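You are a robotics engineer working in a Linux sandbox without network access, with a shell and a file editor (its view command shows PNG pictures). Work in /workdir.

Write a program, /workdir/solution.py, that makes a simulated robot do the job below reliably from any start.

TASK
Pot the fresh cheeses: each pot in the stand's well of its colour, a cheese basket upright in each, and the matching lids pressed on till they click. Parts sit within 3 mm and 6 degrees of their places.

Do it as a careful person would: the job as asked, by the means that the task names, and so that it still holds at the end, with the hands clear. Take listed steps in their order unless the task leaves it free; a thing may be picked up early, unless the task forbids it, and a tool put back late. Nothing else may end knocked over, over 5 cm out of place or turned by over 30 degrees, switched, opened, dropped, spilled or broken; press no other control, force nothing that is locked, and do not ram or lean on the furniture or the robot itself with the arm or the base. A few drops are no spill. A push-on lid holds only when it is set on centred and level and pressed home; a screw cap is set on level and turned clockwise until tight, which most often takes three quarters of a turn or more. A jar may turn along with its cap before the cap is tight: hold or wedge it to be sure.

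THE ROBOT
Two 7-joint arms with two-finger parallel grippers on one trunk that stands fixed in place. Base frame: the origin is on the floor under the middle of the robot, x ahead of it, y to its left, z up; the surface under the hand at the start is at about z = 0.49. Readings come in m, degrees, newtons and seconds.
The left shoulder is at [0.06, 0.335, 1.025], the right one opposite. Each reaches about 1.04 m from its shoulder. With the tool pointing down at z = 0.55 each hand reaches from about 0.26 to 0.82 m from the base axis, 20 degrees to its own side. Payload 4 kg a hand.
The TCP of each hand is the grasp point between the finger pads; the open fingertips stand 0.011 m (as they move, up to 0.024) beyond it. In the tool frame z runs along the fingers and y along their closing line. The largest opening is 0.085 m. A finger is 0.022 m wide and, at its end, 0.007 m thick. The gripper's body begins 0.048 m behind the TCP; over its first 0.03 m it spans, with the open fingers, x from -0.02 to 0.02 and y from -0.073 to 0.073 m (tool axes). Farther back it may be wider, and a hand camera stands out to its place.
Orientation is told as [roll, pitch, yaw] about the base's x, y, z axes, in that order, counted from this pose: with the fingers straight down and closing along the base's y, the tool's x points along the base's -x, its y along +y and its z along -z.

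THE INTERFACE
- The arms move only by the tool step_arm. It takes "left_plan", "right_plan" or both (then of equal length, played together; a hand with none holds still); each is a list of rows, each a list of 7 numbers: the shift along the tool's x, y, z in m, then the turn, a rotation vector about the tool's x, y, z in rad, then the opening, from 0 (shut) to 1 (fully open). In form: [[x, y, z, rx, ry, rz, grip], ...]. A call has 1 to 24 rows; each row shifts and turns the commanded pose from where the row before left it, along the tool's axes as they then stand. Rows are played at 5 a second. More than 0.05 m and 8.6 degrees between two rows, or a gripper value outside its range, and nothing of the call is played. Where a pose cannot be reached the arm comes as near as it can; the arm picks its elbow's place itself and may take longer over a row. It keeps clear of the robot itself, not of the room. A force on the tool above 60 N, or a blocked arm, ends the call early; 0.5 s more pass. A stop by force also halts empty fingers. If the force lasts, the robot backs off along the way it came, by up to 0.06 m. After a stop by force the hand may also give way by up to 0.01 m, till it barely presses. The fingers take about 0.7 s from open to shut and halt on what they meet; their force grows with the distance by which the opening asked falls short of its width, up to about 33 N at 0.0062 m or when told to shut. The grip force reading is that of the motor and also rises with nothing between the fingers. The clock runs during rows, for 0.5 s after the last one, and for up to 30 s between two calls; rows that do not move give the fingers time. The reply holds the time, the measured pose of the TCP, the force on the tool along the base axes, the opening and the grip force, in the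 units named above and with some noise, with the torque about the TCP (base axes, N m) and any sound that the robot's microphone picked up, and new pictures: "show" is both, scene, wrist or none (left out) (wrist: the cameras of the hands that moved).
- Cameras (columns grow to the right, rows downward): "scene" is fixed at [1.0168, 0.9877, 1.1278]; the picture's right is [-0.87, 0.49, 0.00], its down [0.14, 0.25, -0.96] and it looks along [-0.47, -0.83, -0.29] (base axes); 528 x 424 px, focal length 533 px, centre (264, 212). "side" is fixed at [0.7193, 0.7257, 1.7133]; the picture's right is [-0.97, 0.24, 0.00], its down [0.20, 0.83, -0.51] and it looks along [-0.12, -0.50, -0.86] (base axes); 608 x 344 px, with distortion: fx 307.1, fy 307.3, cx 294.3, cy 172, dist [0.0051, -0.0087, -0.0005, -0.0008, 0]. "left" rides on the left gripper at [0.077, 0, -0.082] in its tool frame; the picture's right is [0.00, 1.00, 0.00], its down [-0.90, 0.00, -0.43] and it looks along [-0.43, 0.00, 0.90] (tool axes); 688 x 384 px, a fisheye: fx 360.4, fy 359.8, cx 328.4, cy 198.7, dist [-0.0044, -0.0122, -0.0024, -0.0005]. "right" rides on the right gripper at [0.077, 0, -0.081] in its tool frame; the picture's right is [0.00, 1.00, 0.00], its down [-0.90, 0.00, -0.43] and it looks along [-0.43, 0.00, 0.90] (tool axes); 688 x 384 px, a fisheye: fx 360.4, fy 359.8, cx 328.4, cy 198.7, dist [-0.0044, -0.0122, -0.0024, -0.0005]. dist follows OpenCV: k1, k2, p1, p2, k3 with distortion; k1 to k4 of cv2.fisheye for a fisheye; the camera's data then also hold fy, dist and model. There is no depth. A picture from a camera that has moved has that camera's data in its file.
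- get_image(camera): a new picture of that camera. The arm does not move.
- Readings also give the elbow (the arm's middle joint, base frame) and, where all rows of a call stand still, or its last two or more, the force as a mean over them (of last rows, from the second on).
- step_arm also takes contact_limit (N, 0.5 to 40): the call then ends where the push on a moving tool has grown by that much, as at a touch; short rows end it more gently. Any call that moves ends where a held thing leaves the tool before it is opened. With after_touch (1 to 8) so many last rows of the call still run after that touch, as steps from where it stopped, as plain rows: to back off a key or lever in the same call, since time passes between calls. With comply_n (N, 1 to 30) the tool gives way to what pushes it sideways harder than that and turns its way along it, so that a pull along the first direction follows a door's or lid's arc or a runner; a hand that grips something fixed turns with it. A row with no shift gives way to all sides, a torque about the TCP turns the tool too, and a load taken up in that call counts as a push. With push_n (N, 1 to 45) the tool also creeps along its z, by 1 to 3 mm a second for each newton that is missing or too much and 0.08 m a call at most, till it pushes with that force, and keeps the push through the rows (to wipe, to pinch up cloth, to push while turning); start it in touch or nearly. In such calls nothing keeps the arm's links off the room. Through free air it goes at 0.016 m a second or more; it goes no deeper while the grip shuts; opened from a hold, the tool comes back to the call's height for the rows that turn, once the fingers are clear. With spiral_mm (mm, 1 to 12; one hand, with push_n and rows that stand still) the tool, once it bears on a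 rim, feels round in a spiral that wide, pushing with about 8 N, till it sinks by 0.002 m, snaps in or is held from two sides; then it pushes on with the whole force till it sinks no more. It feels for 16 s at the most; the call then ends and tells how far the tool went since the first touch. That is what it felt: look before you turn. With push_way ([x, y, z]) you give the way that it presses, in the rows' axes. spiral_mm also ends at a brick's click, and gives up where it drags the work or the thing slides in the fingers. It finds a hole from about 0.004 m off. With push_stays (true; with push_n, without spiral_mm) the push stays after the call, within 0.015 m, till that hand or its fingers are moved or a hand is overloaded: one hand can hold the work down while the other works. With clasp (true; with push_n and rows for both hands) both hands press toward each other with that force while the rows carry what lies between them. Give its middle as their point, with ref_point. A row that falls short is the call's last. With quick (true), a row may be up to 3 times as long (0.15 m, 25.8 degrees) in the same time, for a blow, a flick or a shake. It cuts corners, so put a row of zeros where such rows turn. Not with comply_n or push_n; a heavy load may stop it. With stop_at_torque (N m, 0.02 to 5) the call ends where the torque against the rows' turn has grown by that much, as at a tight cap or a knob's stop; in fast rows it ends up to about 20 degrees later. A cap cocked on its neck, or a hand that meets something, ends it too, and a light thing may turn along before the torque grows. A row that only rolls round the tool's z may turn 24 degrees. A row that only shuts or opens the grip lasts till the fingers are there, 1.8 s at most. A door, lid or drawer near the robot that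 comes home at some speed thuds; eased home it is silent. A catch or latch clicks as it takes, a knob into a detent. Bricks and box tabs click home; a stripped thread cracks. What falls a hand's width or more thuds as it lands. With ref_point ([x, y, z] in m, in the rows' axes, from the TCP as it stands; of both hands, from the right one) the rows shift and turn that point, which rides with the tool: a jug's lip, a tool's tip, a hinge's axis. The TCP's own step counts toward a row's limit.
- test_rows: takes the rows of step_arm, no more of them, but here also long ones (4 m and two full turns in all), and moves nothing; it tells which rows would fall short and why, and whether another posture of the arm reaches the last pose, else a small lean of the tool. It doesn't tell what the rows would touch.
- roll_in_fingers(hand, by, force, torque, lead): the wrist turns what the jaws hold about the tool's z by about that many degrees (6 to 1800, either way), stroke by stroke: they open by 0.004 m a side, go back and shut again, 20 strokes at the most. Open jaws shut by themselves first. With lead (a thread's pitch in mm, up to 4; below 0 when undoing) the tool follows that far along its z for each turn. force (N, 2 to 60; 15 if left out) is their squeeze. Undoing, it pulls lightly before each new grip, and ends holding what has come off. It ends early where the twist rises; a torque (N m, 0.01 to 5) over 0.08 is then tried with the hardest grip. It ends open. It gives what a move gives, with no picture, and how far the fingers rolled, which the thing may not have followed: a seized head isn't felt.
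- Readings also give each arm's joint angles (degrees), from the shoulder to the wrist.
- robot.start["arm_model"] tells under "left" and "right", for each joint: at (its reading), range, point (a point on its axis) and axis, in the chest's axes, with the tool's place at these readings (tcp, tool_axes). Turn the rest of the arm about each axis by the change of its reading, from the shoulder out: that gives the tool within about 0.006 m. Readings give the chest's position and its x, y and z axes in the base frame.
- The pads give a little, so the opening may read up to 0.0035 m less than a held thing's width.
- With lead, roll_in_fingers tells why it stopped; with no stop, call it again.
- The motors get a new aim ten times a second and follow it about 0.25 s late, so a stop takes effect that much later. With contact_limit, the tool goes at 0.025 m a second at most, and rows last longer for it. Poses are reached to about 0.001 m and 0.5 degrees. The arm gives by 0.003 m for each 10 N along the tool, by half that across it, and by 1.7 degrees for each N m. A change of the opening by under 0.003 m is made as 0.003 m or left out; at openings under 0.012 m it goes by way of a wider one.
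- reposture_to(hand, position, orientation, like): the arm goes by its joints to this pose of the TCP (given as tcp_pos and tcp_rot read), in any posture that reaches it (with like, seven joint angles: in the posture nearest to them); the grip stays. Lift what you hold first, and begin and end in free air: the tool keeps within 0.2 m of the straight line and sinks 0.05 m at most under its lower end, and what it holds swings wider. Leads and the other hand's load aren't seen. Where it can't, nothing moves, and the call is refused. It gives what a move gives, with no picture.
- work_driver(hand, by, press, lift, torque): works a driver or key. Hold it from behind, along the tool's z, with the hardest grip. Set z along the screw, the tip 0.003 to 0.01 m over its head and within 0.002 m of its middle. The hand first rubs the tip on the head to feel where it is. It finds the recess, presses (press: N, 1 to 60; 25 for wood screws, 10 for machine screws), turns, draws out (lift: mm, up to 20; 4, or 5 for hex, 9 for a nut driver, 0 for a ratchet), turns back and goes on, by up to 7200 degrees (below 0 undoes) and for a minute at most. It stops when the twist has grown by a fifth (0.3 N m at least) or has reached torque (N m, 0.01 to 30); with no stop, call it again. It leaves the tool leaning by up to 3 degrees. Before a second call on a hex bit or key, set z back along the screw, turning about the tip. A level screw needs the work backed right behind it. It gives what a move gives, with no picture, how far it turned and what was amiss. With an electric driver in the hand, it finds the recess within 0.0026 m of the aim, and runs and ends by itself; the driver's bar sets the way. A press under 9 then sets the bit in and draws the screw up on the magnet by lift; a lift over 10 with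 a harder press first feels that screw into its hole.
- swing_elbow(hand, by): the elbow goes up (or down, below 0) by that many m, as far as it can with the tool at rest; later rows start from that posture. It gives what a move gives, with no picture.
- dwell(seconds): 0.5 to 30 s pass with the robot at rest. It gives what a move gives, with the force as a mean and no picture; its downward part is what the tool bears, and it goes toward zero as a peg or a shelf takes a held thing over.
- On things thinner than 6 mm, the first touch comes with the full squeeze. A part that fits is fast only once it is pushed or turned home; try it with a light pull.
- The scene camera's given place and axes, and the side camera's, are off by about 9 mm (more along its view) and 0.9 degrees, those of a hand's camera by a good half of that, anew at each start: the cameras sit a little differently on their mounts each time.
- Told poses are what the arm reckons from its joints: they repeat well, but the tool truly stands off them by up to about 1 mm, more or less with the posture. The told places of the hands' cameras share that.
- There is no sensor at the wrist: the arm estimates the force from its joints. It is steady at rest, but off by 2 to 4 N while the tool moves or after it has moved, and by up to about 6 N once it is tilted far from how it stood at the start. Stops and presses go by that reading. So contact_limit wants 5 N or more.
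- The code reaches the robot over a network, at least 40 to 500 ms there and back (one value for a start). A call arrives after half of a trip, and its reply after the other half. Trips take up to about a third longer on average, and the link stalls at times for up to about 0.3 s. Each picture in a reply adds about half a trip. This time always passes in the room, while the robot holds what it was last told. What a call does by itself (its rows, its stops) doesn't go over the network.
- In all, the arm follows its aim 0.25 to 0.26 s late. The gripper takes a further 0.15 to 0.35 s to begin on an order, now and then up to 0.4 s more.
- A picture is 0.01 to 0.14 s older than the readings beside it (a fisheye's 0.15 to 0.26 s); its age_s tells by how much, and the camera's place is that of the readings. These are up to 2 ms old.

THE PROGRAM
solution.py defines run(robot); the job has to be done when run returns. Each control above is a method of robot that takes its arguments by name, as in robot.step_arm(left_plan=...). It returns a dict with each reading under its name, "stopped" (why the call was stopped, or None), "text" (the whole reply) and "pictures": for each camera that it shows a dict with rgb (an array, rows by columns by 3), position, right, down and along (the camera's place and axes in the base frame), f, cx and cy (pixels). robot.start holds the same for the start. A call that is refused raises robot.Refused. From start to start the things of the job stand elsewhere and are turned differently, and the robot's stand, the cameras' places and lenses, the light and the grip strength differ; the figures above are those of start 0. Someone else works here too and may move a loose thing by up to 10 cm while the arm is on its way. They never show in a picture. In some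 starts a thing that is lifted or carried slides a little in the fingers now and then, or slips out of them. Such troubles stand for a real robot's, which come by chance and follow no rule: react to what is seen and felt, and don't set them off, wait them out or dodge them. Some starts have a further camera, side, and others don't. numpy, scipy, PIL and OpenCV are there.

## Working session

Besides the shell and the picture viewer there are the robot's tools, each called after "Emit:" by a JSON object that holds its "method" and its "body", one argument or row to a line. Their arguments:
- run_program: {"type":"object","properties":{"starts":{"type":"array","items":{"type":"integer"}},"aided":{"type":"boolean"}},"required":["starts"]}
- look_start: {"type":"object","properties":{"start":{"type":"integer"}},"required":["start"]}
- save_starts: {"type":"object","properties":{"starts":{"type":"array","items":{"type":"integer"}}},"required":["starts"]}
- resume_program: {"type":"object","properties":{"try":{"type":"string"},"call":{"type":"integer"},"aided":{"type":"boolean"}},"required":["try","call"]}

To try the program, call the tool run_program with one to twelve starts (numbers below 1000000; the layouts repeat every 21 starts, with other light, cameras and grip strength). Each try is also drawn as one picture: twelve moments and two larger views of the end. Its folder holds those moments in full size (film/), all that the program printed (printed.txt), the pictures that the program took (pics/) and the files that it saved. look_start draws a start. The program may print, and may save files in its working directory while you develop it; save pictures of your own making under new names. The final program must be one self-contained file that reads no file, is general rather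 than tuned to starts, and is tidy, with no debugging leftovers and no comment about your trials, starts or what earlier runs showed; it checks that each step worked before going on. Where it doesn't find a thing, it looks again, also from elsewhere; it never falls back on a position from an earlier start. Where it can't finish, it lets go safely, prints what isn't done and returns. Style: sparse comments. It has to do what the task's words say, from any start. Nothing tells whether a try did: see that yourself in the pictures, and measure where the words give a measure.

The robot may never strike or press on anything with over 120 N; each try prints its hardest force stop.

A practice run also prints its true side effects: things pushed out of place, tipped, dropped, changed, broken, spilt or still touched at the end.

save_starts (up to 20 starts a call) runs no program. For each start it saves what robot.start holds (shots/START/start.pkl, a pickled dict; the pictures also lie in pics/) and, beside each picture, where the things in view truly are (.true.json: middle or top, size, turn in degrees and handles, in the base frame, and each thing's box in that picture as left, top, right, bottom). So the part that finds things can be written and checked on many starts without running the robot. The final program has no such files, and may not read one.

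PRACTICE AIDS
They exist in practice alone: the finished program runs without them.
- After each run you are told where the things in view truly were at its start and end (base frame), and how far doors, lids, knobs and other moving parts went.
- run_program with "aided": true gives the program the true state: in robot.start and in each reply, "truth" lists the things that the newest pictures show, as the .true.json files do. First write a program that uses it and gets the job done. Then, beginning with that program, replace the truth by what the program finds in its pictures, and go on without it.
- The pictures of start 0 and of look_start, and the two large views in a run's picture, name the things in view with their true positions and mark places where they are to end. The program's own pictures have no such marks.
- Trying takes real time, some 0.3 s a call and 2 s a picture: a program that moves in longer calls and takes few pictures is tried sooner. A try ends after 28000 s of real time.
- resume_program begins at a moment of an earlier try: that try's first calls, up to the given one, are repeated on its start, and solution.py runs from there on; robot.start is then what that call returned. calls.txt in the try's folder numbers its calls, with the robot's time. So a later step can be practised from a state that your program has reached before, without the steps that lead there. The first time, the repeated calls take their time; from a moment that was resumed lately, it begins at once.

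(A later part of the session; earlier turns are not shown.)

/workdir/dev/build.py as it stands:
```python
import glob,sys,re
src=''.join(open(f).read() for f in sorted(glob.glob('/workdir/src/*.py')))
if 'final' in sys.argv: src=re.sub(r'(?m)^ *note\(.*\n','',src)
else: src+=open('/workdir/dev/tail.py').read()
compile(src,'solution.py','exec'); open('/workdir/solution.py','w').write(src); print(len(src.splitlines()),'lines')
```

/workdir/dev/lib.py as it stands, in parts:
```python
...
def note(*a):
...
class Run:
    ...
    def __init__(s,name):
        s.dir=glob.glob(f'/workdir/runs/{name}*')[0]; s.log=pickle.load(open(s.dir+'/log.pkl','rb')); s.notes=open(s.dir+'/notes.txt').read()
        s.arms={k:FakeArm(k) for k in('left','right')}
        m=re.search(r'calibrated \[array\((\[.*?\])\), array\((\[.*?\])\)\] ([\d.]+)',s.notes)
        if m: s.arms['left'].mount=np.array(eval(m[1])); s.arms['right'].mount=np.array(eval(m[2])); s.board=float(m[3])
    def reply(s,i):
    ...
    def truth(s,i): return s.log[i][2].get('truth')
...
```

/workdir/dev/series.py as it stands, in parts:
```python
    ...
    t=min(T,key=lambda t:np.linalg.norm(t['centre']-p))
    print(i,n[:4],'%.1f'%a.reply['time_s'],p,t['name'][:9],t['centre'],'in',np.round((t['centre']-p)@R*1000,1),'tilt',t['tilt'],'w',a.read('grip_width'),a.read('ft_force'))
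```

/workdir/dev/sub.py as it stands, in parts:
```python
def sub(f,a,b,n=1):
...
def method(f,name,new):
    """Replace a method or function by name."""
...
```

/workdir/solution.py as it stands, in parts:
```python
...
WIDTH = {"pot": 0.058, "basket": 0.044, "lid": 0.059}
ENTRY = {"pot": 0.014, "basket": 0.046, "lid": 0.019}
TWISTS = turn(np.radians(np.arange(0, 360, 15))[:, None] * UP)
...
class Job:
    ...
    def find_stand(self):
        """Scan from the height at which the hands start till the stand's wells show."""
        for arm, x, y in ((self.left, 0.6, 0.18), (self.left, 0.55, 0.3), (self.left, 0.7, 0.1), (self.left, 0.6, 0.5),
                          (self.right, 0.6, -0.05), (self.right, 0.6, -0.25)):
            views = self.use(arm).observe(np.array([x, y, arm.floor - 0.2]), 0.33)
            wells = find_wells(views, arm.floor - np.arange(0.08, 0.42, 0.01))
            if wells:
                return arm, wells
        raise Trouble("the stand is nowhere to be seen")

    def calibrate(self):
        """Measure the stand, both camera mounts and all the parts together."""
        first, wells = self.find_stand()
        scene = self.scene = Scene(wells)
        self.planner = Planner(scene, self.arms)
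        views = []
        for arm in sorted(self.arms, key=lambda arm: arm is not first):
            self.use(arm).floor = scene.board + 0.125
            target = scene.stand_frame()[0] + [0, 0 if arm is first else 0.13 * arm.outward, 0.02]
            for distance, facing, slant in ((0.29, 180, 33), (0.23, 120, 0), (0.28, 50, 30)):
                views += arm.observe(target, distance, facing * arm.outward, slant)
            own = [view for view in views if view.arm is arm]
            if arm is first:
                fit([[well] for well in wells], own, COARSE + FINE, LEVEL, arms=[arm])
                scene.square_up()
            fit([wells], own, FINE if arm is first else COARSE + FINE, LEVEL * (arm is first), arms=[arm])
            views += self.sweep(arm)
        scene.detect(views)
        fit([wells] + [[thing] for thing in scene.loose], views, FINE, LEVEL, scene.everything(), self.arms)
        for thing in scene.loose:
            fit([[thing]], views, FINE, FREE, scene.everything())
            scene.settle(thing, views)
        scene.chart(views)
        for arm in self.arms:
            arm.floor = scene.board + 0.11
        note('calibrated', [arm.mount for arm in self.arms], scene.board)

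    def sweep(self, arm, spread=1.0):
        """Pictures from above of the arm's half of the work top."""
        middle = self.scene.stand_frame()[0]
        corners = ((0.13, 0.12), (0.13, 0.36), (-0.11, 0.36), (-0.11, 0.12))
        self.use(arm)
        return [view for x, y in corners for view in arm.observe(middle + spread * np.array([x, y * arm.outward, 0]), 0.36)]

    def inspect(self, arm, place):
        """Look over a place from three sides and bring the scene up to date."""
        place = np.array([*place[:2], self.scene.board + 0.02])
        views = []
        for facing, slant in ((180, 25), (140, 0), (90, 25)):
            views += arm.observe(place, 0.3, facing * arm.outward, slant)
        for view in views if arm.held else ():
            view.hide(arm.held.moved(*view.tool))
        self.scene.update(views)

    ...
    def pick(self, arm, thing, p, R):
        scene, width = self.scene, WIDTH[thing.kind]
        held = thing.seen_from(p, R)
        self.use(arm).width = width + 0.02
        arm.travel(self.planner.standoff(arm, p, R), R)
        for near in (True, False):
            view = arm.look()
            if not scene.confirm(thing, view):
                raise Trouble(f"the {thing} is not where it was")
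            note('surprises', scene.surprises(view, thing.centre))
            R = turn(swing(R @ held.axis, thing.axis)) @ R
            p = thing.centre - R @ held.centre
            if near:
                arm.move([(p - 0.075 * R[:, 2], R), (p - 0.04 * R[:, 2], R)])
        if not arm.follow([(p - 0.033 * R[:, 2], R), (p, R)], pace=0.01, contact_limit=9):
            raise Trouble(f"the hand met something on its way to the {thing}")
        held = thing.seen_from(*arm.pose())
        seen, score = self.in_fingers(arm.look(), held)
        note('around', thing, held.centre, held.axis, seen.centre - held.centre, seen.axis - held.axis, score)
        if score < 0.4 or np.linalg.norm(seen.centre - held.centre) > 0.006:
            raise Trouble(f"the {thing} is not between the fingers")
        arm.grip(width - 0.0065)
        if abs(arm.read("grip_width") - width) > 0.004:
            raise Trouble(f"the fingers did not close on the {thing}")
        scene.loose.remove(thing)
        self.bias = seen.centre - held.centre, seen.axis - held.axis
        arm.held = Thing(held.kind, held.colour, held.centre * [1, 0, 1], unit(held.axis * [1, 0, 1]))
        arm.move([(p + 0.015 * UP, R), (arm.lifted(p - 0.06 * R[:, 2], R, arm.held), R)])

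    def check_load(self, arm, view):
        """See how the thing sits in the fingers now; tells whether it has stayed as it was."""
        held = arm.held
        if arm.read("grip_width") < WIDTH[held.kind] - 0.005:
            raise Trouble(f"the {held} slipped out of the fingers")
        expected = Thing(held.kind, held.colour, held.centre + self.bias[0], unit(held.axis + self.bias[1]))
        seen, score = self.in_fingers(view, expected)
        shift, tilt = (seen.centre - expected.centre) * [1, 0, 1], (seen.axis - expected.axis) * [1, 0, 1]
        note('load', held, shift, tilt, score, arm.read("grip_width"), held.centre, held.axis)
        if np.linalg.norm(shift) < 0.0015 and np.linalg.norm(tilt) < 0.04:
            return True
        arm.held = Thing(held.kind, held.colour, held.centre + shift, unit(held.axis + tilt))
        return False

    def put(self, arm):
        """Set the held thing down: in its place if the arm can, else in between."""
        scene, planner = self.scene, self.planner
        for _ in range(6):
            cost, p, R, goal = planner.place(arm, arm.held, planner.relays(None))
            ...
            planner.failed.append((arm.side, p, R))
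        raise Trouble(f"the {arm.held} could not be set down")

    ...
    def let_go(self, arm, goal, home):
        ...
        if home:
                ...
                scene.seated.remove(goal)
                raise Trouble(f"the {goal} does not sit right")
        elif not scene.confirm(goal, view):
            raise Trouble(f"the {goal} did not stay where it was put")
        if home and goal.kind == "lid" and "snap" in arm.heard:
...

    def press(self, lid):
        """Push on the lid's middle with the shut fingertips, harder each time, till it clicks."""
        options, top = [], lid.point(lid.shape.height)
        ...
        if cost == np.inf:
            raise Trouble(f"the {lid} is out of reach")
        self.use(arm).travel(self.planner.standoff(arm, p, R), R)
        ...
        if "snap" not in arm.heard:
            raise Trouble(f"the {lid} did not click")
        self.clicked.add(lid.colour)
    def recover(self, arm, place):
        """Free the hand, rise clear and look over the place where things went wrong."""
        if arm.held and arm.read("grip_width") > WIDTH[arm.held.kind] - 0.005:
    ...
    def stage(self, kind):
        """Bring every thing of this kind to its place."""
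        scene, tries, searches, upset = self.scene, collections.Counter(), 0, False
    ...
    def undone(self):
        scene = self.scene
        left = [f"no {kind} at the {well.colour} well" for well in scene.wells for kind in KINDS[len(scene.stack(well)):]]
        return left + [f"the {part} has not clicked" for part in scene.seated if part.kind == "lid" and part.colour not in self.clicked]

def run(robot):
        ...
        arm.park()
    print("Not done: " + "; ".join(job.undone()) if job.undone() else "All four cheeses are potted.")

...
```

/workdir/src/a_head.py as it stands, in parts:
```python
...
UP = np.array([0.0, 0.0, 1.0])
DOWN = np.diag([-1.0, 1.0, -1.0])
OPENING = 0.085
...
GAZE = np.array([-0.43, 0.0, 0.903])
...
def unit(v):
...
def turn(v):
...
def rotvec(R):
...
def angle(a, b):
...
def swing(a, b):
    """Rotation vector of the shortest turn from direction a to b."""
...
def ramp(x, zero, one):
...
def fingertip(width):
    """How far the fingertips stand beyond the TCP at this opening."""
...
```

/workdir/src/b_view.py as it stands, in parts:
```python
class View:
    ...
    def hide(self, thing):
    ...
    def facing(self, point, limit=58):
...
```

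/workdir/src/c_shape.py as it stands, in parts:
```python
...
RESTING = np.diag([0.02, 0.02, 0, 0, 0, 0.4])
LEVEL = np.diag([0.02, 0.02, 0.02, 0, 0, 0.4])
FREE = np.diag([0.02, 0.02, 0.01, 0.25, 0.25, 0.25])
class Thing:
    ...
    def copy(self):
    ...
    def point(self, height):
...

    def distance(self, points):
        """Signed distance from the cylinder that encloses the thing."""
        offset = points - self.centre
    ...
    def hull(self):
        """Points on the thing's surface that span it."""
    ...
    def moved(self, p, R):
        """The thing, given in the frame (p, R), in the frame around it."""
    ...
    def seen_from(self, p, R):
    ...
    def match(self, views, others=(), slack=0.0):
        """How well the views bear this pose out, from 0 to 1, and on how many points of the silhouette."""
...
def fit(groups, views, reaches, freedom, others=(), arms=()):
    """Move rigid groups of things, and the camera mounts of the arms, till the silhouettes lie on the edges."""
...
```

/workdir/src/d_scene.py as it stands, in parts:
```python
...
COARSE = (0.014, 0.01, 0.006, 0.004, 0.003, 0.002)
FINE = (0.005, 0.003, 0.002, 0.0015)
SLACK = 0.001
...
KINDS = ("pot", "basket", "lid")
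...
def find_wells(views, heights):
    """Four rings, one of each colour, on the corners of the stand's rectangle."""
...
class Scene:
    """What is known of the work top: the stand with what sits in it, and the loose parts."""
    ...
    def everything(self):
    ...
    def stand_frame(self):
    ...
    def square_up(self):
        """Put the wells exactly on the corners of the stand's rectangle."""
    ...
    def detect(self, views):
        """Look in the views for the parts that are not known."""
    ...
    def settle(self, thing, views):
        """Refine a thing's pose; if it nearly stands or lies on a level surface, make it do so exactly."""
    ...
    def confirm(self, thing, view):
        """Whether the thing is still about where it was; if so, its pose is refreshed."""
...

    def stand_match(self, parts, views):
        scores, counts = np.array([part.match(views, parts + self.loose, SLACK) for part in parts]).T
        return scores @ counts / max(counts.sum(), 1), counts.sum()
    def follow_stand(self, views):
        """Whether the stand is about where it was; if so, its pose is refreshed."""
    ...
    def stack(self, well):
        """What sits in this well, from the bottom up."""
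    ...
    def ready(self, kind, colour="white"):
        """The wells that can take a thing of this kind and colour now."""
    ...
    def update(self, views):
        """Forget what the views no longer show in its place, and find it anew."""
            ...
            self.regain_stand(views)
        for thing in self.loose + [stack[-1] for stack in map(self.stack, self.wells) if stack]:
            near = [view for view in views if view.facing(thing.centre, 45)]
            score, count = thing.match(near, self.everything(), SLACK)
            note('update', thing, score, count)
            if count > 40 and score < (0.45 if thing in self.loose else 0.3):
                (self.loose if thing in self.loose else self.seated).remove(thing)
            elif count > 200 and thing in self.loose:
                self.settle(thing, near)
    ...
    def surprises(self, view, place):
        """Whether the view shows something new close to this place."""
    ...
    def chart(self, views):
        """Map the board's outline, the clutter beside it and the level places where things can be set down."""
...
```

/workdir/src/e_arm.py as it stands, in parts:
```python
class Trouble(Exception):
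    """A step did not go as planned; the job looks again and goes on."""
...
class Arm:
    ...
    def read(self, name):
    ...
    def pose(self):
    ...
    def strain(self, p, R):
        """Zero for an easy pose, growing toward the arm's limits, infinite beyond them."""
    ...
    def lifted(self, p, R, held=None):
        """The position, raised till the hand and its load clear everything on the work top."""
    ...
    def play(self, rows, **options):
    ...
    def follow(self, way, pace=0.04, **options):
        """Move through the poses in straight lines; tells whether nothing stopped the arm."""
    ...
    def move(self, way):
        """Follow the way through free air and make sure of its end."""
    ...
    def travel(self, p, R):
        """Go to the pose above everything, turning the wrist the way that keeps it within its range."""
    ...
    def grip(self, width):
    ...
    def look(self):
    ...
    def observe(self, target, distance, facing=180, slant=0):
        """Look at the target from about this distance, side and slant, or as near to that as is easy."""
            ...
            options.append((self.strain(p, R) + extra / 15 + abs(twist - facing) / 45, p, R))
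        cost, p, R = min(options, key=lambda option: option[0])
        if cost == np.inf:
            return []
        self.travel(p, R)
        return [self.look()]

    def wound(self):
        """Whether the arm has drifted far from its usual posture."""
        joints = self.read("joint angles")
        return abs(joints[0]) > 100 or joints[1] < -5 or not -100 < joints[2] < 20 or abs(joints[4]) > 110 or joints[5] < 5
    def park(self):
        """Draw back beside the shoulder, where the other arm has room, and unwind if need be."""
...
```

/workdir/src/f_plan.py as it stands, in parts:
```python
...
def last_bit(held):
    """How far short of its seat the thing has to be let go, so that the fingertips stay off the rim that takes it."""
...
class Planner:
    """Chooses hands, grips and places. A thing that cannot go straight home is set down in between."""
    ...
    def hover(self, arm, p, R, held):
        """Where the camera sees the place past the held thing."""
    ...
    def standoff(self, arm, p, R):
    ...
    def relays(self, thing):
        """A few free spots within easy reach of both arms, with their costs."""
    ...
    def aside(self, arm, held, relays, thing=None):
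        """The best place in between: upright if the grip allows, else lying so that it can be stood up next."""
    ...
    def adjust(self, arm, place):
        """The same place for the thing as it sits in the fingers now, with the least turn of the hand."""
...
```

```bash
cd /workdir && cat > src/g_job.py <<'E'


class Job:
    def __init__(self, robot):
        self.arms = self.left, self.right = Arm(robot, "left"), Arm(robot, "right")
        self.scene = self.planner = self.upset = self.busy = self.bias = None
        self.clicked, self.tries = set(), collections.Counter()

    def use(self, arm):
        (self.right if arm is self.left else self.left).park()
        if arm.wound():
            arm.park()
        return arm

    def find_stand(self):
        """Scan from the height at which the hands start till the stand's wells show."""
        for arm, x, y in ((self.left, 0.6, 0.18), (self.left, 0.55, 0.3), (self.left, 0.7, 0.1), (self.left, 0.6, 0.5),
                          (self.right, 0.6, -0.05), (self.right, 0.6, -0.25)):
            views = self.use(arm).observe(np.array([x, y, arm.floor - 0.2]), 0.33)
            wells = find_wells(views, arm.floor - np.arange(0.08, 0.42, 0.01))
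            if wells:
                return arm, wells
        raise Trouble("the stand is nowhere to be seen")

    def survey(self):
        """Measure the stand, both camera mounts and all the parts together."""
        first, wells = self.find_stand()
        scene = self.scene = Scene(wells)
        self.planner = Planner(scene, self.arms)
        views = []
        for arm in sorted(self.arms, key=lambda arm: arm is not first):
            self.use(arm).floor = scene.board + 0.125
            target = scene.stand_frame()[0] + [0, 0 if arm is first else 0.13 * arm.outward, 0.02]
            own = [view for distance, facing, slant in ((0.29, 180, 33), (0.23, 120, 0), (0.28, 50, 30))
                   for view in arm.observe(target, distance, facing * arm.outward, slant)]
            if arm is first:
                fit([[well] for well in wells], own, COARSE + FINE, LEVEL, arms=[arm])
                scene.square_up()
            fit([wells], own, FINE if arm is first else COARSE + FINE, LEVEL * (arm is first), arms=[arm])
            views += own + self.sweep(arm)
        scene.detect(views)
        fit([wells] + [[thing] for thing in scene.loose], views, FINE, LEVEL, scene.everything(), self.arms)
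        for thing in scene.loose:
            scene.settle(thing, views)
        scene.chart(views)
        for arm in self.arms:
            arm.floor = scene.board + 0.11
        note('calibrated', [arm.mount for arm in self.arms], scene.board, len(views), [str(t) for t in scene.loose if not t.settled])

    def sweep(self, arm, spread=1.0):
        """Pictures from above of the arm's half of the work top."""
        middle = self.scene.stand_frame()[0]
        corners = np.array([(0.13, 0.12, 0), (0.13, 0.36, 0), (-0.11, 0.36, 0), (-0.11, 0.12, 0)]) * [1, arm.outward, 1]
        self.use(arm)
        return [view for corner in corners for view in arm.observe(middle + spread * corner, 0.36)]

    def inspect(self, arm, place):
        """Look over a place from three sides and bring the scene up to date."""
        place = np.array([*place[:2], self.scene.board + 0.02])
        views = [view for facing, slant in ((180, 25), (140, 0), (90, 25))
                 for view in arm.observe(place, 0.3, facing * arm.outward, slant)]
        for view in views if arm.held else ():
            view.hide(arm.held.moved(*view.tool))
        self.scene.update(views)

    def in_fingers(self, view, held):
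        """Where this view shows the thing that was about so in the hand, and how surely."""
        (p, R), others = view.tool, self.scene.wells + self.scene.seated
        rocks = held.kind == "pot"
        freedom = np.kron(np.eye(2), R) @ np.diag([0.01, 0.001 + 0.003 * rocks, 0.01, 0.02 + 0.15 * rocks, 0.2, 0])
        starts = [(0, 0, FINE[2:]), (0, 0, FINE)] + [(drop, tilt, COARSE[2:]) for drop in (0, 0.006, 0.012) for tilt in (0, 0.2, -0.2)]
        options = []
        for drop, tilt, reaches in starts:
            thing = Thing(held.kind, held.colour, held.centre, turn([0, tilt, 0]) @ held.axis).moved(p - drop * UP, R)
            fit([[thing]], [view], reaches, freedom, others)
            seen, score = thing.seen_from(p, R), thing.match([view], others)[0]
            options.append((score - 0.1 * ramp(seen.apart(held), 0.0015, 0.0035), seen, score))
        return max(options, key=lambda option: option[0])[1:]

    def approach(self, arm, thing, p, R):
        """Bring the open fingers round the thing, watching it on the way; gives its pose in the tool frame."""
        scene, held = self.scene, thing.seen_from(p, R)
        self.use(arm).width = WIDTH[thing.kind] + 0.02
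        arm.travel(self.planner.standoff(arm, p, R), R)
        for stops in ((0.075, 0.045), ()):
            view = arm.look()
            if not scene.confirm(thing, view):
                raise Trouble(f"the {thing} is not where it was")
            if scene.surprises(view, thing.centre):
                raise Trouble(f"something new lies next to the {thing}")
            R = turn(swing(R @ held.axis, thing.axis)) @ R
            p = thing.centre - R @ held.centre
            if stops:
                arm.move([(p - back * R[:, 2], R) for back in stops])
        if not arm.feel([(p - 0.037 * R[:, 2], R), (p, R)]):
            raise Trouble(f"the hand met something on its way to the {thing}")
        return thing.seen_from(*arm.pose())

    def pick(self, arm, thing, p, R):
        held, width = self.approach(arm, thing, p, R), WIDTH[thing.kind]
        seen, score = self.in_fingers(arm.look(), held)
        note('around', thing, held.centre, held.axis, seen.centre - held.centre, seen.axis - held.axis, score)
        if score < 0.35 or np.linalg.norm(seen.centre - held.centre) > 0.007:
            raise Trouble(f"the {thing} is not between the fingers")
        arm.grip(width - 0.014)
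        if abs(arm.read("grip_width") - width) > 0.004:
            raise Trouble(f"the fingers did not close on the {thing}")
        self.scene.loose.remove(thing)
        if not (thing.settled and seen.apart(held) < 0.004):
            held = seen
        # Later pictures are read against this one, which cancels the camera's own error.
        self.bias = seen.centre - held.centre, seen.axis - held.axis
        arm.held = Thing(held.kind, held.colour, held.centre * [1, 0, 1], unit(held.axis * [1, 0, 1]))
        p, R = arm.aim
        arm.move([(p + 0.015 * UP, R), (arm.lifted(p - 0.06 * R[:, 2], R, arm.held), R)])

    def load_shifted(self, arm, view):
        """See how the thing sits in the fingers now; tells whether it has slid. It is then hidden in the view."""
        held, (shift, tilt) = arm.held, self.bias
        if not arm.holding():
            raise Trouble(f"the {held} slipped out of the fingers")
        expected = Thing(held.kind, held.colour, held.centre + shift, unit(held.axis + tilt))
        seen, score = self.in_fingers(view, expected)
        note('load', held, seen.centre - expected.centre, seen.axis - expected.axis, score, arm.read("grip_width"), held.centre, held.axis)
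        view.hide(seen.moved(*view.tool))
        if seen.apart(expected) < 0.0022 or score < 0.3:
            return False
        arm.held = Thing(held.kind, held.colour, seen.centre - shift, unit(seen.axis - tilt))
        return True

    def put(self, arm):
        """Set the held thing down: in its place if the arm can, else in between."""
        scene, planner = self.scene, self.planner
        for attempt in range(6):
            place = (planner.place if attempt < 4 else planner.aside)(arm, arm.held, planner.relays(None))
            if place.goal is None:
                break
            note('put', place.goal, place.goal.centre, place.goal.axis, place.cost, place.well)
            self.busy = arm, place.goal.centre
            arm.travel(planner.hover(arm, place.p, place.R, arm.held), place.R)
            view = arm.look()
            self.load_shifted(arm, view)
            if not scene.follow_stand([view]) if place.well else scene.surprises(view, place.goal.centre):
                self.inspect(arm, place.goal.centre)
            elif goal := self.lower(arm, place):
                return self.let_go(arm, goal, place.well)
            planner.failed.append((arm.side, place.p, place.R))
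        raise Trouble(f"the {arm.held} could not be set down")

    def lower(self, arm, place):
        """Bring the held thing down the last way by feel; gives where it then is, or None if it does not get there."""
        touches = 0
        for _ in range(6):
            place = self.planner.adjust(arm, place)
            if place.goal is None or touches == 2:
                return None
            p, R, entry = place.p, place.R, ENTRY[arm.held.kind] - last_bit(arm.held) if place.well else 0.004
            above, middle = p + (entry + 0.009) * UP, p + R @ arm.held.centre
            arm.move([(np.array([*p[:2], max(arm.aim[0][2], above[2])]), R), (above, R)])
            view = arm.look()
            if self.load_shifted(arm, view):
                continue
            if place.well:
                score, count = self.scene.stand_match(self.scene.wells + self.scene.seated, [view])
                note('near', score, count)
                if count > 40 and score < 0.2:
                    return None
            error = (middle - arm.held.moved(*arm.pose()).centre) * [1, 1, 0]
            arm.aim, arm.heard = arm.pose(), ""
            arm.feel([(above * UP + (arm.aim[0] + error) * [1, 1, 0] - 0.003 * UP, arm.aim[1]),
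                      (p * UP + (arm.aim[0] + error) * [1, 1, 0] - 0.0015 * UP, arm.aim[1])])
            short = arm.pose()[0][2] - p[2]
            note('lowered', error, short, arm.read("ft_force"), bool(arm.reply["stopped"]), arm.heard)
            if not self.load_shifted(arm, arm.look()) and short < 0.0035:
                return place.goal
            touches += 1
            arm.move([(arm.aim[0] + (entry + 0.009) * UP, R)])
        return None

    def let_go(self, arm, goal, well):
        scene, (p, R) = self.scene, arm.aim
        arm.grip(WIDTH[goal.kind] + 0.016)
        arm.held, goal.settled = None, True
        (scene.seated if well else scene.loose).append(goal)
        if well and "snap" in arm.heard:
            self.clicked.add(goal)
        arm.move([(p - 0.04 * R[:, 2], R), (self.planner.standoff(arm, p, R), R)])
        view = arm.look()
        if not well:
            if not scene.confirm(goal, view):
                raise Trouble(f"the {goal} did not stay where it was put")
        elif not (scene.follow_stand([view]) and scene.sits_right(goal, [view])):
            raise Trouble(f"the {goal} does not sit right")

    def press(self, lid):
        """Push on the lid's middle with the shut fingertips, harder each time, till it clicks."""
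        options, top = [], lid.point(lid.shape.height)
        for arm, lean in itertools.product(self.arms, (0, 0.15, 0.3, 0.45)):
            R = turn(swing(-UP, unit(lean * unit((top - arm.shoulder) * [1, 1, 0]) - UP))) @ TWISTS @ DOWN
            p = top - fingertip(0) * R[:, :, 2] + 0.011 * lean * UP
            costs = arm.strain(p, R) + arm.strain(self.planner.standoff(arm, p, R), R) + 6 * lean + 0.3 * (R @ GAZE)[:, 0]
            costs += 0.1 * np.linalg.norm(rotvec(R @ arm.aim[1].T), axis=1) + np.linalg.norm(arm.aim[0] - top)
            options.append((costs.min(), arm, p[costs.argmin()], R[costs.argmin()]))
        cost, arm, p, R = min(options, key=lambda option: option[0])
        if cost == np.inf:
            raise Trouble(f"the {lid} is out of reach")
        self.busy, before = (arm, top), lid.centre
        self.use(arm).travel(self.planner.standoff(arm, p, R), R)
        view = arm.look()
        if not (self.scene.follow_stand([view]) and self.scene.sits_right(lid, [view])):
            raise Trouble(f"the {lid} is not where it was")
        p = p + lid.centre - before
        arm.width, arm.heard = 0.0, ""
        arm.move([(p + 0.04 * UP, R)])
        arm.grip(0.0)
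        arm.move([(p + 0.01 * UP, R)])
        arm.feel([(p - 0.002 * UP, R)])
        for force in (20, 32, 45):
            if "snap" not in arm.heard:
                arm.play(np.zeros((8, 6)), push_n=force, push_way=list(map(float, -UP @ R)))
                note('press', lid, force, arm.pose()[0] - p, arm.read("ft_force"), arm.heard, arm.reply["stopped"])
        if "snap" in arm.heard:
            self.clicked.add(lid)
        arm.aim = arm.pose()
        arm.move([(p + 0.05 * UP, R)])
        if lid not in self.clicked:
            raise Trouble(f"the {lid} did not click")

    def ditch(self, arm):
        """Set down what the hand holds, on a free spot if it can get to one."""
        place = self.planner.aside(arm, arm.held, self.planner.relays(None))
        if place.goal is not None:
            with contextlib.suppress(Trouble):
                arm.travel(self.planner.hover(arm, place.p, place.R, arm.held), place.R)
                arm.move([(place.p + 0.04 * UP, place.R)])
        p, R = arm.pose()
        if arm.holding():
            arm.feel([(p - (arm.held.moved(p, R).hull()[:, 2].min() - self.scene.table + 0.01) * UP, R)])
        self.busy = arm, p

    def recover(self):
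        """Free the hand, rise clear and look over the place where things went wrong."""
        arm, self.upset = self.busy[0], False
        arm.aim = arm.pose()
        if arm.holding():
            self.ditch(arm)
        arm.held, arm.aim = None, arm.pose()
        p, R = arm.aim
        arm.grip(arm.read("grip_width") + 0.016)
        arm.follow([(arm.lifted(p - 0.05 * R[:, 2], R), R)])
        arm.aim, arm.width = arm.pose(), OPENING
        self.inspect(self.use(arm), p)
        if np.linalg.norm((self.busy[1] - p)[:2]) > 0.12:
            self.inspect(arm, self.busy[1])

    def allowed(self, key, limit):
        self.tries[key] += 1
        return self.tries[key] <= limit

    def advance(self, kind):
        """Take the next step with things of this kind; tells whether there was one."""
        scene, planner = self.scene, self.planner
        for lid in scene.seated:
            if lid.kind == "lid" and lid not in self.clicked:
                if self.allowed(lid, 2):
                    self.press(lid)
                    return True
                if self.allowed(("reseat", lid.colour), 2):
                    scene.seated.remove(lid)
                    scene.loose.append(lid)
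                    return True
        things = [thing for thing in scene.loose if thing.kind == kind and scene.ready(kind, thing.colour)]
        for thing in sorted(things, key=lambda thing: np.linalg.norm(thing.centre - scene.stand_frame()[0])):
            plan = planner.pick(thing)
            if plan and self.allowed(str(thing), 30 if kind == "basket" else 10):
                arm, p, R = plan
                self.busy = arm, thing.centre
                planner.failed.append((arm.side, p, R))
                self.pick(arm, thing, p, R)
                planner.failed.pop()
                self.put(arm)
                return True
        if scene.ready(kind) and self.allowed(("search", kind), 3):
            spread = 0.7 + 0.25 * self.tries["search", kind]
            scene.update([view for arm in self.arms for view in self.sweep(arm, spread)])
            return True
        return False

    def stage(self, kind):
        """Bring every thing of this kind to its place."""
        for _ in range(60):
            try:
                if self.upset:
                    self.recover()
                if not self.advance(kind):
                    return
            except Trouble as trouble:
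                note('TROUBLE', trouble)
                self.upset = True

    def undone(self):
        scene = self.scene
        left = [f"no {kind} at the {well.colour} well" for well in scene.wells for kind in KINDS[len(scene.stack(well)):]]
        return left + [f"the {part} has not clicked" for part in scene.seated if part.kind == "lid" and part not in self.clicked]

    def work(self):
        self.survey()
        for _ in range(3):
            for kind in KINDS:
                self.stage(kind)
            self.inspect(self.use(self.left), self.scene.stand_frame()[0])
            if not self.undone():
                break
        return self.undone()


def run(robot):
    job = Job(robot)
    try:
        undone = job.work()
    except (Trouble, robot.Refused) as trouble:
        undone = [str(trouble), *(job.undone() if job.scene else ["nothing is potted"])]
    with contextlib.suppress(Trouble, robot.Refused):
        if any(arm.held for arm in job.arms):
            job.recover()
        for arm in job.arms:
            arm.park()
    print("Not done: " + "; ".join(undone) if undone else "All four cheeses are potted.")
E
python3 - <<'E'
import sys; sys.path.insert(0,'dev')
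from sub import *
f='src/c_shape.py'
sub(f,'''    def distance(self, points):
''','''    def apart(self, other):
        """How far the foot or the top is from the other's."""
        return max(np.linalg.norm(self.point(h) - other.point(h)) for h in (0, max(self.shape.height, 0.045)))

    def distance(self, points):
''')
f='src/d_scene.py'
sub(f,'''    def stand_match(self, parts, views):
''','''    def sits_right(self, part, views):
        """Whether the views show the part at its seat rather than beside it, raised or askew."""
        others, guess, free = [other for other in self.everything() if other is not part], part.copy(), part.copy()
        fit([[guess]], views, FINE[1:], RESTING, others)
        fit([[free]], views, COARSE[2:], FREE, others)
        (score, count), rival = guess.match(views, others, SLACK), free.match(views, others, SLACK)[0]
        note('seated', part, guess.centre - part.centre, score, count, 'free', free.centre - part.centre, angle(free.axis, UP), rival)
        if count < 15:
            return True
        return score > 0.3 and guess.apart(part) < 0.003 and not (free.apart(part) > 0.005 and rival > score + 0.15)

    def stand_match(self, parts, views):
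''')
sub(f,'''        for thing in self.loose + [stack[-1] for stack in map(self.stack, self.wells) if stack]:
            near''','''        for stack in map(self.stack, self.wells):
            while stack and not self.sits_right(stack[-1], [view for view in views if view.facing(stack[-1].centre, 45)]):
                self.seated.remove(stack.pop())
        for thing in list(self.loose):
            near''')
sub(f,'''            if count > 40 and score < (0.45 if thing in self.loose else 0.3):
                (self.loose if thing in self.loose else self.seated).remove(thing)
            elif count > 200 and thing in self.loose:''','''            if count > 40 and score < 0.45:
                self.loose.remove(thing)
            elif count > 200:''')
sub(f,"            note('update', thing, score, count)\n","            note('update', thing, score, count) if count else 0\n")
f='src/e_arm.py'
method(f,'feel','''
    def feel(self, way):
        """Follow the way slowly, or till something is touched; tells whether the hand got to its end."""
        return self.follow(way, pace=0.01, contact_limit=9)

    def holding(self):
        return self.held is not None and self.read("grip_width") > self.width + 0.004
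''')
sub(f,'''        cost, p, R = min(options, key=lambda option: option[0])
        if cost == np.inf:
            return []
        self.travel(p, R)
        return [self.look()]''','''        cost, p, R = min(options, key=lambda option: option[0])
        if cost == np.inf:
            return []
        try:
            self.travel(p, R)
        except Trouble:
            if self.held:
                raise
        return [self.look()]''')
E
python3 dev/build.py; cat > dev/sum.py <<'E'
"""Short summary of tries: troubles, and the end state from the logged truth."""
import sys,glob,re,pickle,numpy as np
for d in [d for a in sys.argv[1:] for d in sorted(glob.glob(f'/workdir/runs/{a}*'))]:
    try: N=open(d+'/notes.txt').read().split('\n')
    except Exception: print(d,'no notes'); continue
    ev=[]
    for l in N:
        m=re.match(r'\[(\d+) \d+\] (.*)',l)
        if not m: continue
        i,t=m[1],m[2]
        if t.startswith('TROUBLE'): ev.append(f'{i}:{t[12:60]}')
        elif t.startswith('Traceback'): ev.append(f'{i}:CRASH')
        elif t.startswith('unwound'): ev.append(f'{i}:unw')
        elif 'out of reach' in t: ev.append(f'{i}:reach')
        elif 'heard' in t and 'reply' in t and 'snap' not in t: ev.append(f"{i}:{re.search(r'heard: [a-z ,]*',t)[0][7:]}")
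        elif t.startswith('lowered') and float(re.search(r'\] (\S+) \[',t)[1])>=0.0035: ev.append('%s:short%.0f'%(i,1000*float(re.search(r'\] (\S+) \[',t)[1])))
        elif t.startswith('load'):
            a=[np.array(x.split(),float) for x in re.findall(r'\[(.*?)\]',t)]
            if np.linalg.norm(a[0])+0.025*np.linalg.norm(a[1])>0.0026: ev.append(f"{i}:slid-{t.split('[')[0].split()[-1][0]}")
    print(d.split('/')[-1][4:],N[-2][:40],'|',' '.join(ev)[:600])
E
```

```text
1301 lines
```

Emit:
{"method": "run_program", "body": {
  "starts": [211,216,229,232,233,238],
  "aided": true
}}

```text
start 211: the program ran to its end; ended at 554 s after 324 calls; force stops 0; side effects: none; picture: runs/008_start211/film.png
truly, at the start (base frame, m): pot stand middle [0.61, 0.18, 0.798], turned -90.0 degrees; red cheese pot middle [0.515, 0.329, 0.809], turned 84.0 degrees; cheese basket middle [0.557, 0.494, 0.813], turned 12.0 degrees; blue cheese pot middle [0.545, 0.025, 0.809], turned -90.0 degrees; cheese basket middle [0.574, -0.046, 0.813], turned -33.0 degrees; green cheese pot middle [0.7, 0.03, 0.809], turned -134.0 degrees; cheese basket middle [0.711, -0.147, 0.813], turned -177.0 degrees; yellow cheese pot middle [0.727, 0.357, 0.809], turned 179.0 degrees; cheese basket middle [0.651, 0.364, 0.813], turned 171.0 degrees; red pot lid middle [0.624, -0.153, 0.795], turned -9.0 degrees; blue pot lid middle [0.695, 0.531, 0.795], turned -13.0 degrees; green pot lid middle [0.437, 0.453, 0.791], turned -47.0 degrees; yellow pot lid middle [0.511, -0.181, 0.795], turned 94.0 degrees; black work board middle [0.6, 0.18, 0.777], turned -90.0 degrees
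truly, at the end (base frame, m): pot stand middle [0.61, 0.18, 0.798], turned -90.0 degrees; red cheese pot middle [0.565, 0.227, 0.823], turned -7.0 degrees; cheese basket middle [0.657, 0.132, 0.831], turned 10.0 degrees; blue cheese pot middle [0.565, 0.132, 0.823], turned -149.0 degrees; cheese basket middle [0.565, 0.227, 0.831], turned -108.0 degrees; green cheese pot middle [0.656, 0.226, 0.823], turned 166.0 degrees; cheese basket middle [0.656, 0.226, 0.831], turned -120.0 degrees; yellow cheese pot middle [0.657, 0.131, 0.823], turned 149.0 degrees; cheese basket middle [0.565, 0.133, 0.831], turned 81.0 degrees; red pot lid middle [0.565, 0.228, 0.853], turned 91.0 degrees; blue pot lid middle [0.565, 0.132, 0.853], turned -87.0 degrees; green pot lid middle [0.656, 0.226, 0.853], turned -153.0 degrees; yellow pot lid middle [0.657, 0.131, 0.853], turned -161.0 degrees
All four cheeses are potted.

start 216: the program ran to its end; ended at 644 s after 383 calls; force stops 0; side effects: none; picture: runs/008_start216/film.png
truly, at the start (base frame, m): pot stand middle [0.61, 0.23, 0.798], turned -90.0 degrees; red cheese pot middle [0.429, 0.327, 0.802], turned -13.0 degrees; cheese basket middle [0.545, 0.47, 0.813], turned -90.0 degrees; blue cheese pot middle [0.533, 0.046, 0.809], turned 66.0 degrees; cheese basket middle [0.527, -0.189, 0.799], turned 116.0 degrees; green cheese pot middle [0.795, 0.145, 0.797], turned -88.0 degrees; cheese basket middle [0.626, -0.026, 0.813], turned 134.0 degrees; yellow cheese pot middle [0.769, 0.276, 0.803], turned -42.0 degrees; cheese basket middle [0.681, 0.456, 0.813], turned 0.0 degrees; red pot lid middle [0.723, -0.107, 0.795], turned 142.0 degrees; blue pot lid middle [0.614, 0.593, 0.795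], turned -73.0 degrees; green pot lid middle [0.508, 0.548, 0.795], turned -149.0 degrees; yellow pot lid middle [0.514, -0.09, 0.795], turned -21.0 degrees; black work board middle [0.6, 0.23, 0.777], turned -90.0 degrees
truly, at the end (base frame, m): pot stand middle [0.61, 0.23, 0.798], turned -90.0 degrees; red cheese pot middle [0.565, 0.277, 0.823], turned -24.0 degrees; cheese basket middle [0.565, 0.277, 0.831], turned -91.0 degrees; blue cheese pot middle [0.565, 0.182, 0.823], turned -18.0 degrees; cheese basket middle [0.655, 0.278, 0.831], turned 85.0 degrees; green cheese pot middle [0.656, 0.277, 0.823], turned 37.0 degrees; cheese basket middle [0.657, 0.181, 0.831], turned 134.0 degrees; yellow cheese pot middle [0.657, 0.182, 0.823], turned -95.0 degrees; cheese basket middle [0.565, 0.181, 0.831], turned -1.0 degrees; red pot lid middle [0.565, 0.277, 0.853], turned 79.0 degrees; blue pot lid middle [0.565, 0.182, 0.853], turned -58.0 degrees; green pot lid middle [0.656, 0.277, 0.853], turned -117.0 degrees; yellow pot lid middle [0.657, 0.182, 0.853], turned -108.0 degrees; black work board middle [0.6, 0.23, 0.777], turned -90.0 degrees
All four cheeses are potted.

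start 229: the program ran to its end; ended at 600 s after 364 calls; force stops 0; side effects: none; picture: runs/008_start229/film.png
truly, at the start (base frame, m): pot stand middle [0.66, 0.28, 0.798], turned -90.0 degrees; red cheese pot middle [0.518, 0.481, 0.809], turned 111.0 degrees; cheese basket middle [0.655, 0.537, 0.813], turned 33.0 degrees; blue cheese pot middle [0.595, 0.125, 0.809], turned -90.0 degrees; cheese basket middle [0.643, 0.047, 0.813], turned 67.0 degrees; green cheese pot middle [0.732, 0.127, 0.809], turned -34.0 degrees; cheese basket middle [0.862, -0.029, 0.792], turned -92.0 degrees; yellow cheese pot middle [0.674, 0.427, 0.809], turned -88.0 degrees; cheese basket middle [0.746, 0.475, 0.813], turned 168.0 degrees; red pot lid middle [0.687, -0.092, 0.795], turned -177.0 degrees; blue pot lid middle [0.793, 0.632, 0.795], turned 136.0 degrees; green pot lid middle [0.552, 0.592, 0.795], turned -18.0 degrees; yellow pot lid middle [0.595, -0.112, 0.792], turned 116.0 degrees; black work board middle [0.65, 0.28, 0.777], turned -90.0 degrees
truly, at the end (base frame, m): pot stand middle [0.661, 0.28, 0.798], turned -90.0 degrees; red cheese pot middle [0.615, 0.327, 0.823], turned 21.0 degrees; cheese basket middle [0.708, 0.232, 0.831], turned -43.0 degrees; blue cheese pot middle [0.615, 0.231, 0.823], turned -20.0 degrees; cheese basket middle [0.615, 0.327, 0.831], turned -67.0 degrees; green cheese pot middle [0.707, 0.327, 0.823], turned -78.0 degrees; cheese basket middle [0.707, 0.327, 0.831], turned -44.0 degrees; yellow cheese pot middle [0.707, 0.232, 0.823], turned -165.0 degrees; cheese basket middle [0.615, 0.231, 0.831], turned 46.0 degrees; red pot lid middle [0.615, 0.327, 0.853], turned 138.0 degrees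; blue pot lid middle [0.615, 0.231, 0.853], turned 51.0 degrees; green pot lid middle [0.707, 0.327, 0.853], turned 12.0 degrees; yellow pot lid middle [0.707, 0.232, 0.853], turned -170.0 degrees; black work board middle [0.65, 0.28, 0.777], turned -90.0 degrees
All four cheeses are potted.

start 232: the program ran to its end; ended at 469 s after 302 calls; force stops 0; side effects: none; picture: runs/008_start232/film.png
truly, at the start (base frame, m): pot stand middle [0.61, 0.18, 0.798], turned -90.0 degrees; red cheese pot middle [0.515, 0.329, 0.809], turned 84.0 degrees; cheese basket middle [0.557, 0.494, 0.813], turned 12.0 degrees; blue cheese pot middle [0.545, 0.025, 0.809], turned -90.0 degrees; cheese basket middle [0.574, -0.046, 0.813], turned -33.0 degrees; green cheese pot middle [0.7, 0.03, 0.809], turned -134.0 degrees; cheese basket middle [0.711, -0.147, 0.813], turned -177.0 degrees; yellow cheese pot middle [0.727, 0.357, 0.809], turned 179.0 degrees; cheese basket middle [0.651, 0.364, 0.813], turned 171.0 degrees; red pot lid middle [0.624, -0.153, 0.795], turned -9.0 degrees; blue pot lid middle [0.695, 0.531, 0.795], turned -13.0 degrees; green pot lid middle [0.437, 0.453, 0.791], turned -47.0 degrees; yellow pot lid middle [0.511, -0.181, 0.795], turned 94.0 degrees; black work board middle [0.6, 0.18, 0.777], turned -90.0 degrees
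truly, at the end (base frame, m): pot stand middle [0.611, 0.18, 0.798], turned -90.0 degrees; red cheese pot middle [0.566, 0.227, 0.823], turned -6.0 degrees; cheese basket middle [0.658, 0.133, 0.831], turned -63.0 degrees; blue cheese pot middle [0.565, 0.131, 0.823], turned -80.0 degrees; cheese basket middle [0.565, 0.228, 0.831], turned -122.0 degrees; green cheese pot middle [0.658, 0.228, 0.823], turned 167.0 degrees; cheese basket middle [0.658, 0.229, 0.831], turned 168.0 degrees; yellow cheese pot middle [0.658, 0.132, 0.823], turned 60.0 degrees; cheese basket middle [0.566, 0.132, 0.831], turned 81.0 degrees; red pot lid middle [0.566, 0.227, 0.853], turned 87.0 degrees; blue pot lid middle [0.565, 0.131, 0.853], turned -87.0 degrees; green pot lid middle [0.658, 0.228, 0.853], turned 0.0 degrees; yellow pot lid middle [0.658, 0.132, 0.853], turned -160.0 degrees
All four cheeses are potted.

start 233: the program ran to its end; ended at 425 s after 289 calls; force stops 0; side effects: none; picture: runs/008_start233/film.png
truly, at the start (base frame, m): pot stand middle [0.658, 0.123, 0.798], turned -90.0 degrees; red cheese pot middle [0.593, 0.278, 0.809], turned -90.0 degrees; cheese basket middle [0.566, 0.361, 0.813], turned 31.0 degrees; blue cheese pot middle [0.593, -0.032, 0.809], turned -90.0 degrees; cheese basket middle [0.639, -0.11, 0.813], turned 104.0 degrees; green cheese pot middle [0.797, 0.029, 0.809], turned 10.0 degrees; cheese basket middle [0.68, -0.175, 0.813], turned -4.0 degrees; yellow cheese pot middle [0.69, 0.318, 0.809], turned 48.0 degrees; cheese basket middle [0.793, 0.281, 0.813], turned 3.0 degrees; red pot lid middle [0.69, -0.269, 0.792], turned 155.0 degrees; blue pot lid middle [0.7, 0.418, 0.795], turned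 102.0 degrees; green pot lid middle [0.526, 0.446, 0.795], turned -11.0 degrees; yellow pot lid middle [0.526, -0.177, 0.795], turned 148.0 degrees; black work board middle [0.648, 0.123, 0.777], turned -90.0 degrees
truly, at the end (base frame, m): pot stand middle [0.658, 0.123, 0.798], turned -90.0 degrees; red cheese pot middle [0.613, 0.17, 0.823], turned 120.0 degrees; cheese basket middle [0.704, 0.17, 0.831], turned 72.0 degrees; blue cheese pot middle [0.612, 0.074, 0.823], turned -149.0 degrees; cheese basket middle [0.612, 0.171, 0.831], turned 146.0 degrees; green cheese pot middle [0.704, 0.17, 0.823], turned -52.0 degrees; cheese basket middle [0.703, 0.074, 0.831], turned 28.0 degrees; yellow cheese pot middle [0.703, 0.074, 0.823], turned 34.0 degrees; cheese basket middle [0.611, 0.074, 0.831], turned -86.0 degrees; red pot lid middle [0.613, 0.17, 0.853], turned 124.0 degrees; blue pot lid middle [0.612, 0.074, 0.853], turned 132.0 degrees; green pot lid middle [0.704, 0.17, 0.853], turned -10.0 degrees; yellow pot lid middle [0.703, 0.074, 0.853], turned -92.0 degrees
All four cheeses are potted.

start 238: the program ran to its end; ended at 549 s after 338 calls; force stops 0; side effects: none; picture: runs/008_start238/film.png
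truly, at the start (base frame, m): pot stand middle [0.61, 0.13, 0.798], turned -90.0 degrees; red cheese pot middle [0.545, 0.285, 0.809], turned -90.0 degrees; cheese basket middle [0.602, 0.366, 0.813], turned 135.0 degrees; blue cheese pot middle [0.539, -0.018, 0.809], turned -81.0 degrees; cheese basket middle [0.545, -0.11, 0.813], turned -90.0 degrees; green cheese pot middle [0.66, -0.025, 0.809], turned -90.0 degrees; cheese basket middle [0.717, -0.101, 0.813], turned -64.0 degrees; yellow cheese pot middle [0.719, 0.338, 0.809], turned -21.0 degrees; cheese basket middle [0.807, 0.162, 0.792], turned 93.0 degrees; red pot lid middle [0.642, -0.18, 0.795], turned 174.0 degrees; blue pot lid middle [0.704, 0.465, 0.795], turned -139.0 degrees; green pot lid middle [0.575, 0.466, 0.795], turned 6.0 degrees; yellow pot lid middle [0.492, -0.209, 0.795], turned 98.0 degrees; black work board middle [0.6, 0.13, 0.777], turned -90.0 degrees
truly, at the end (base frame, m): pot stand middle [0.61, 0.13, 0.798], turned -90.0 degrees; red cheese pot middle [0.565, 0.178, 0.823], turned 180.0 degrees; cheese basket middle [0.565, 0.178, 0.831], turned 59.0 degrees; blue cheese pot middle [0.565, 0.081, 0.823], turned -20.0 degrees; cheese basket middle [0.657, 0.081, 0.831], turned -118.0 degrees; green cheese pot middle [0.657, 0.178, 0.823], turned -166.0 degrees; cheese basket middle [0.657, 0.178, 0.831], turned -18.0 degrees; yellow cheese pot middle [0.657, 0.081, 0.823], turned 174.0 degrees; cheese basket middle [0.564, 0.081, 0.831], turned -45.0 degrees; red pot lid middle [0.565, 0.178, 0.853], turned -111.0 degrees; blue pot lid middle [0.565, 0.081, 0.853], turned 131.0 degrees; green pot lid middle [0.657, 0.178, 0.853], turned 37.0 degrees; yellow pot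 lid middle [0.657, 0.081, 0.853], turned 23.0 degrees
All four cheeses are potted.
```

```bash
cd /workdir && python3 dev/sum.py 008; python3 dev/inhand.py 008_start{211,216,229,232,233,238} | cut -c6-110 | awk '{k=$1$4$5; c[k]++; if(c[k]<=2) print}' | head -40
```

```text
start211 [324 554] real 973 cpu 42 | 113:slid-b 162:thud 162:left arm was stopped: stopped in row 5 (left han 178:left arm was stopped: stopped in row 5 (left han 283:slid-l
start216 [383 644] real 1117 cpu 42 | 109:slid-p 112:slid-p 114:slid-p 276:slid-l
start229 [364 600] real 1041 cpu 43 | 50:slid-p 53:slid-p 55:slid-p 59:slid-p 62:slid-p 83:slid-p 86:slid-p 89:short4 90:slid-p 93:slid-p 295:blue lid is not where it was
start232 [302 469] real 846 cpu 39 | 43:left arm was stopped: stopped in row 5 (left han 180:slid-b 182:slid-b
start233 [289 425] real 754 cpu 38 | 48:slid-p 263:slid-l
start238 [338 549] real 935 cpu 42 | 137:slid-b 145:basket did not stay where it was put
211 113 load basket moved [0.1 0.7 5.7] err [0.2 0.2 0.7] tilt 0 true 0 0.67 0.0428
211 115 load basket moved [-0.1  0.2  6.3] err [ 0.3  0.8 -0. ] tilt 0 true 1 0.67 0.0428
211 261 load red lid moved [ 0.1  0.3 -0.6] err [-1.7 -0.7  1.1] tilt 1 true 0 0.78 0.0588
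211 283 load blue lid moved [-0.5 -1.1 -2.4] err [-1.1 -0.1  0.3] tilt 0 true 1 0.87 0.0584
211 285 load blue lid moved [-0.8 -0.4 -3.6] err [-1.  -0.6  0.6] tilt 3 true 1 0.87 0.0584
216 42 around yellow pot moved [0. 0. 0.] err [-0.7  0.3  1.8] tilt 26 true 25 0.89 
216 109 load red pot moved [0.3 0.1 0.1] err [9.8 0.2 2.6] tilt 20 true 0 0.53 0.0577
216 112 load red pot moved [ 0.7  0.6 -0.1] err [ 0.2 -0.3  6.3] tilt 11 true 22 0.43 0.0571
216 189 load yellow pot moved [-0.8  0.4 -0.1] err [1.6 0.4 1.2] tilt 0 true 0 0.69 0.0568
216 206 load basket moved [-0.4  2.3  0.1] err [-0.1 -0.9  2. ] tilt 0 true 0 0.88 0.0435
216 274 load green lid moved [-0.7 -0.8 -0.7] err [ 0.3 -0.3  2.1] tilt 0 true 0 0.91 0.0589
216 276 load green lid moved [-1.1 -0.2 -4.6] err [ 0.8 -0.5  1.6] tilt 1 true 0 0.81 0.0583
216 309 load yellow lid moved [ 1.1 -0.3  0.1] err [-0.5 -0.3  1.8] tilt 1 true 0 0.74 0.0592
216 334 load red lid moved [ 0.9 -1.1  0.5] err [-1.   0.1  1.6] tilt 1 true 0 0.87 0.0583
216 362 load blue lid moved [-0.5 -1.1 -0.3] err [ 0.2 -0.2  1.6] tilt 0 true 0 0.84 0.0592
229 50 load yellow pot moved [-0.8 -0.6  0.4] err [ 5.   1.  -2.3] tilt 3 true 0 0.80 0.0577
229 53 load yellow pot moved [-0.3 -0.2  0.7] err [ 2.7 -0.3 -2.3] tilt 3 true 2 0.72 0.0577
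229 83 load blue pot moved [-1.1 -0.1  0.4] err [ 4.4  0.7 -1.9] tilt 3 true 0 0.72 0.0569
229 86 load blue pot moved [-1.   0.   0.1] err [ 3.2  0.3 -1.4] tilt 5 true 3 0.71 0.0569
229 148 load basket moved [ 1.3 -1.   0.3] err [-1.1  0.3  1.7] tilt 0 true 0 0.85 0.0433
229 163 load basket moved [0.8 0.4 0.1] err [-0.   0.1  1.7] tilt 1 true 1 0.85 0.0437
229 279 load red lid moved [ 1.   1.6 -0.1] err [-1.4 -0.5  1.8] tilt 0 true 0 0.69 0.0593
229 315 load blue lid moved [-0.1  0.2 -1.5] err [0.3 0.2 1.9] tilt 2 true 0 0.79 0.0593
229 317 load blue lid moved [-0.1 -0.  -1.1] err [0.2 0.3 1.8] tilt 1 true 0 0.75 0.0593
232 180 load basket moved [-1.6  0.4  2.9] err [-3.7 -0.7  0.4] tilt 7 true 1 0.81 0.0432
232 182 load basket moved [-4.3 -0.1  6.9] err [-0.6 -0.5  0.3] tilt 5 true 5 0.84 0.0429
232 281 load yellow lid moved [-0.2 -0.7 -1.1] err [-0.1  0.3  1.7] tilt 1 true 1 0.78 0.0592
233 42 around green pot moved [0. 0. 0.] err [-1.9  0.5  0.5] tilt 0 true 0 0.86 
233 114 around basket moved [0. 0. 0.] err [-1.9  0.3  0.4] tilt 0 true 0 0.96 
233 140 load basket moved [0.7 0.3 0.4] err [-1.7  0.2  0.5] tilt 1 true 1 0.88 0.0436
233 190 load blue lid moved [ 1.   1.2 -0.6] err [-0.6  0.7  1.6] tilt 2 true 0 0.87 0.0584
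233 192 load blue lid moved [-0.2  1.4 -0.7] err [0.4 0.3 1.8] tilt 2 true 0 0.79 0.0584
233 218 load yellow lid moved [0.6 0.3 0.5] err [-1.8  0.7  1.1] tilt 1 true 0 0.81 0.0584
233 220 load yellow lid moved [ 0.2  0.6 -0.2] err [-1.5  0.3  1.8] tilt 0 true 1 0.76 0.0584
233 233 load green lid moved [ 0.5 -0.4 -0.4] err [-0.8  0.8  1.8] tilt 2 true 0 0.85 0.0584
233 263 load red lid moved [-3.7  0.3 -2.7] err [ 1.3 -0.1  0.7] tilt 9 true 1 0.78 0.0584
233 265 load red lid moved [-4.  -0.5 -3. ] err [0.6 0.7 0.8] tilt 3 true 8 0.80 0.0584
238 114 load basket moved [-0.1 -2.2  1.4] err [-1.3 -0.3 -2. ] tilt 88 true 90 0.83 0.0432
238 137 load basket moved [-0.7 -0.3  0.9] err [-0.5 -0.1  9.1] tilt 13 true 0 0.78 0.0428
238 318 load yellow lid moved [-0.8  0.2  0.1] err [ 2.  -0.6 -0.7] tilt 1 true 0 0.79 0.0587
```

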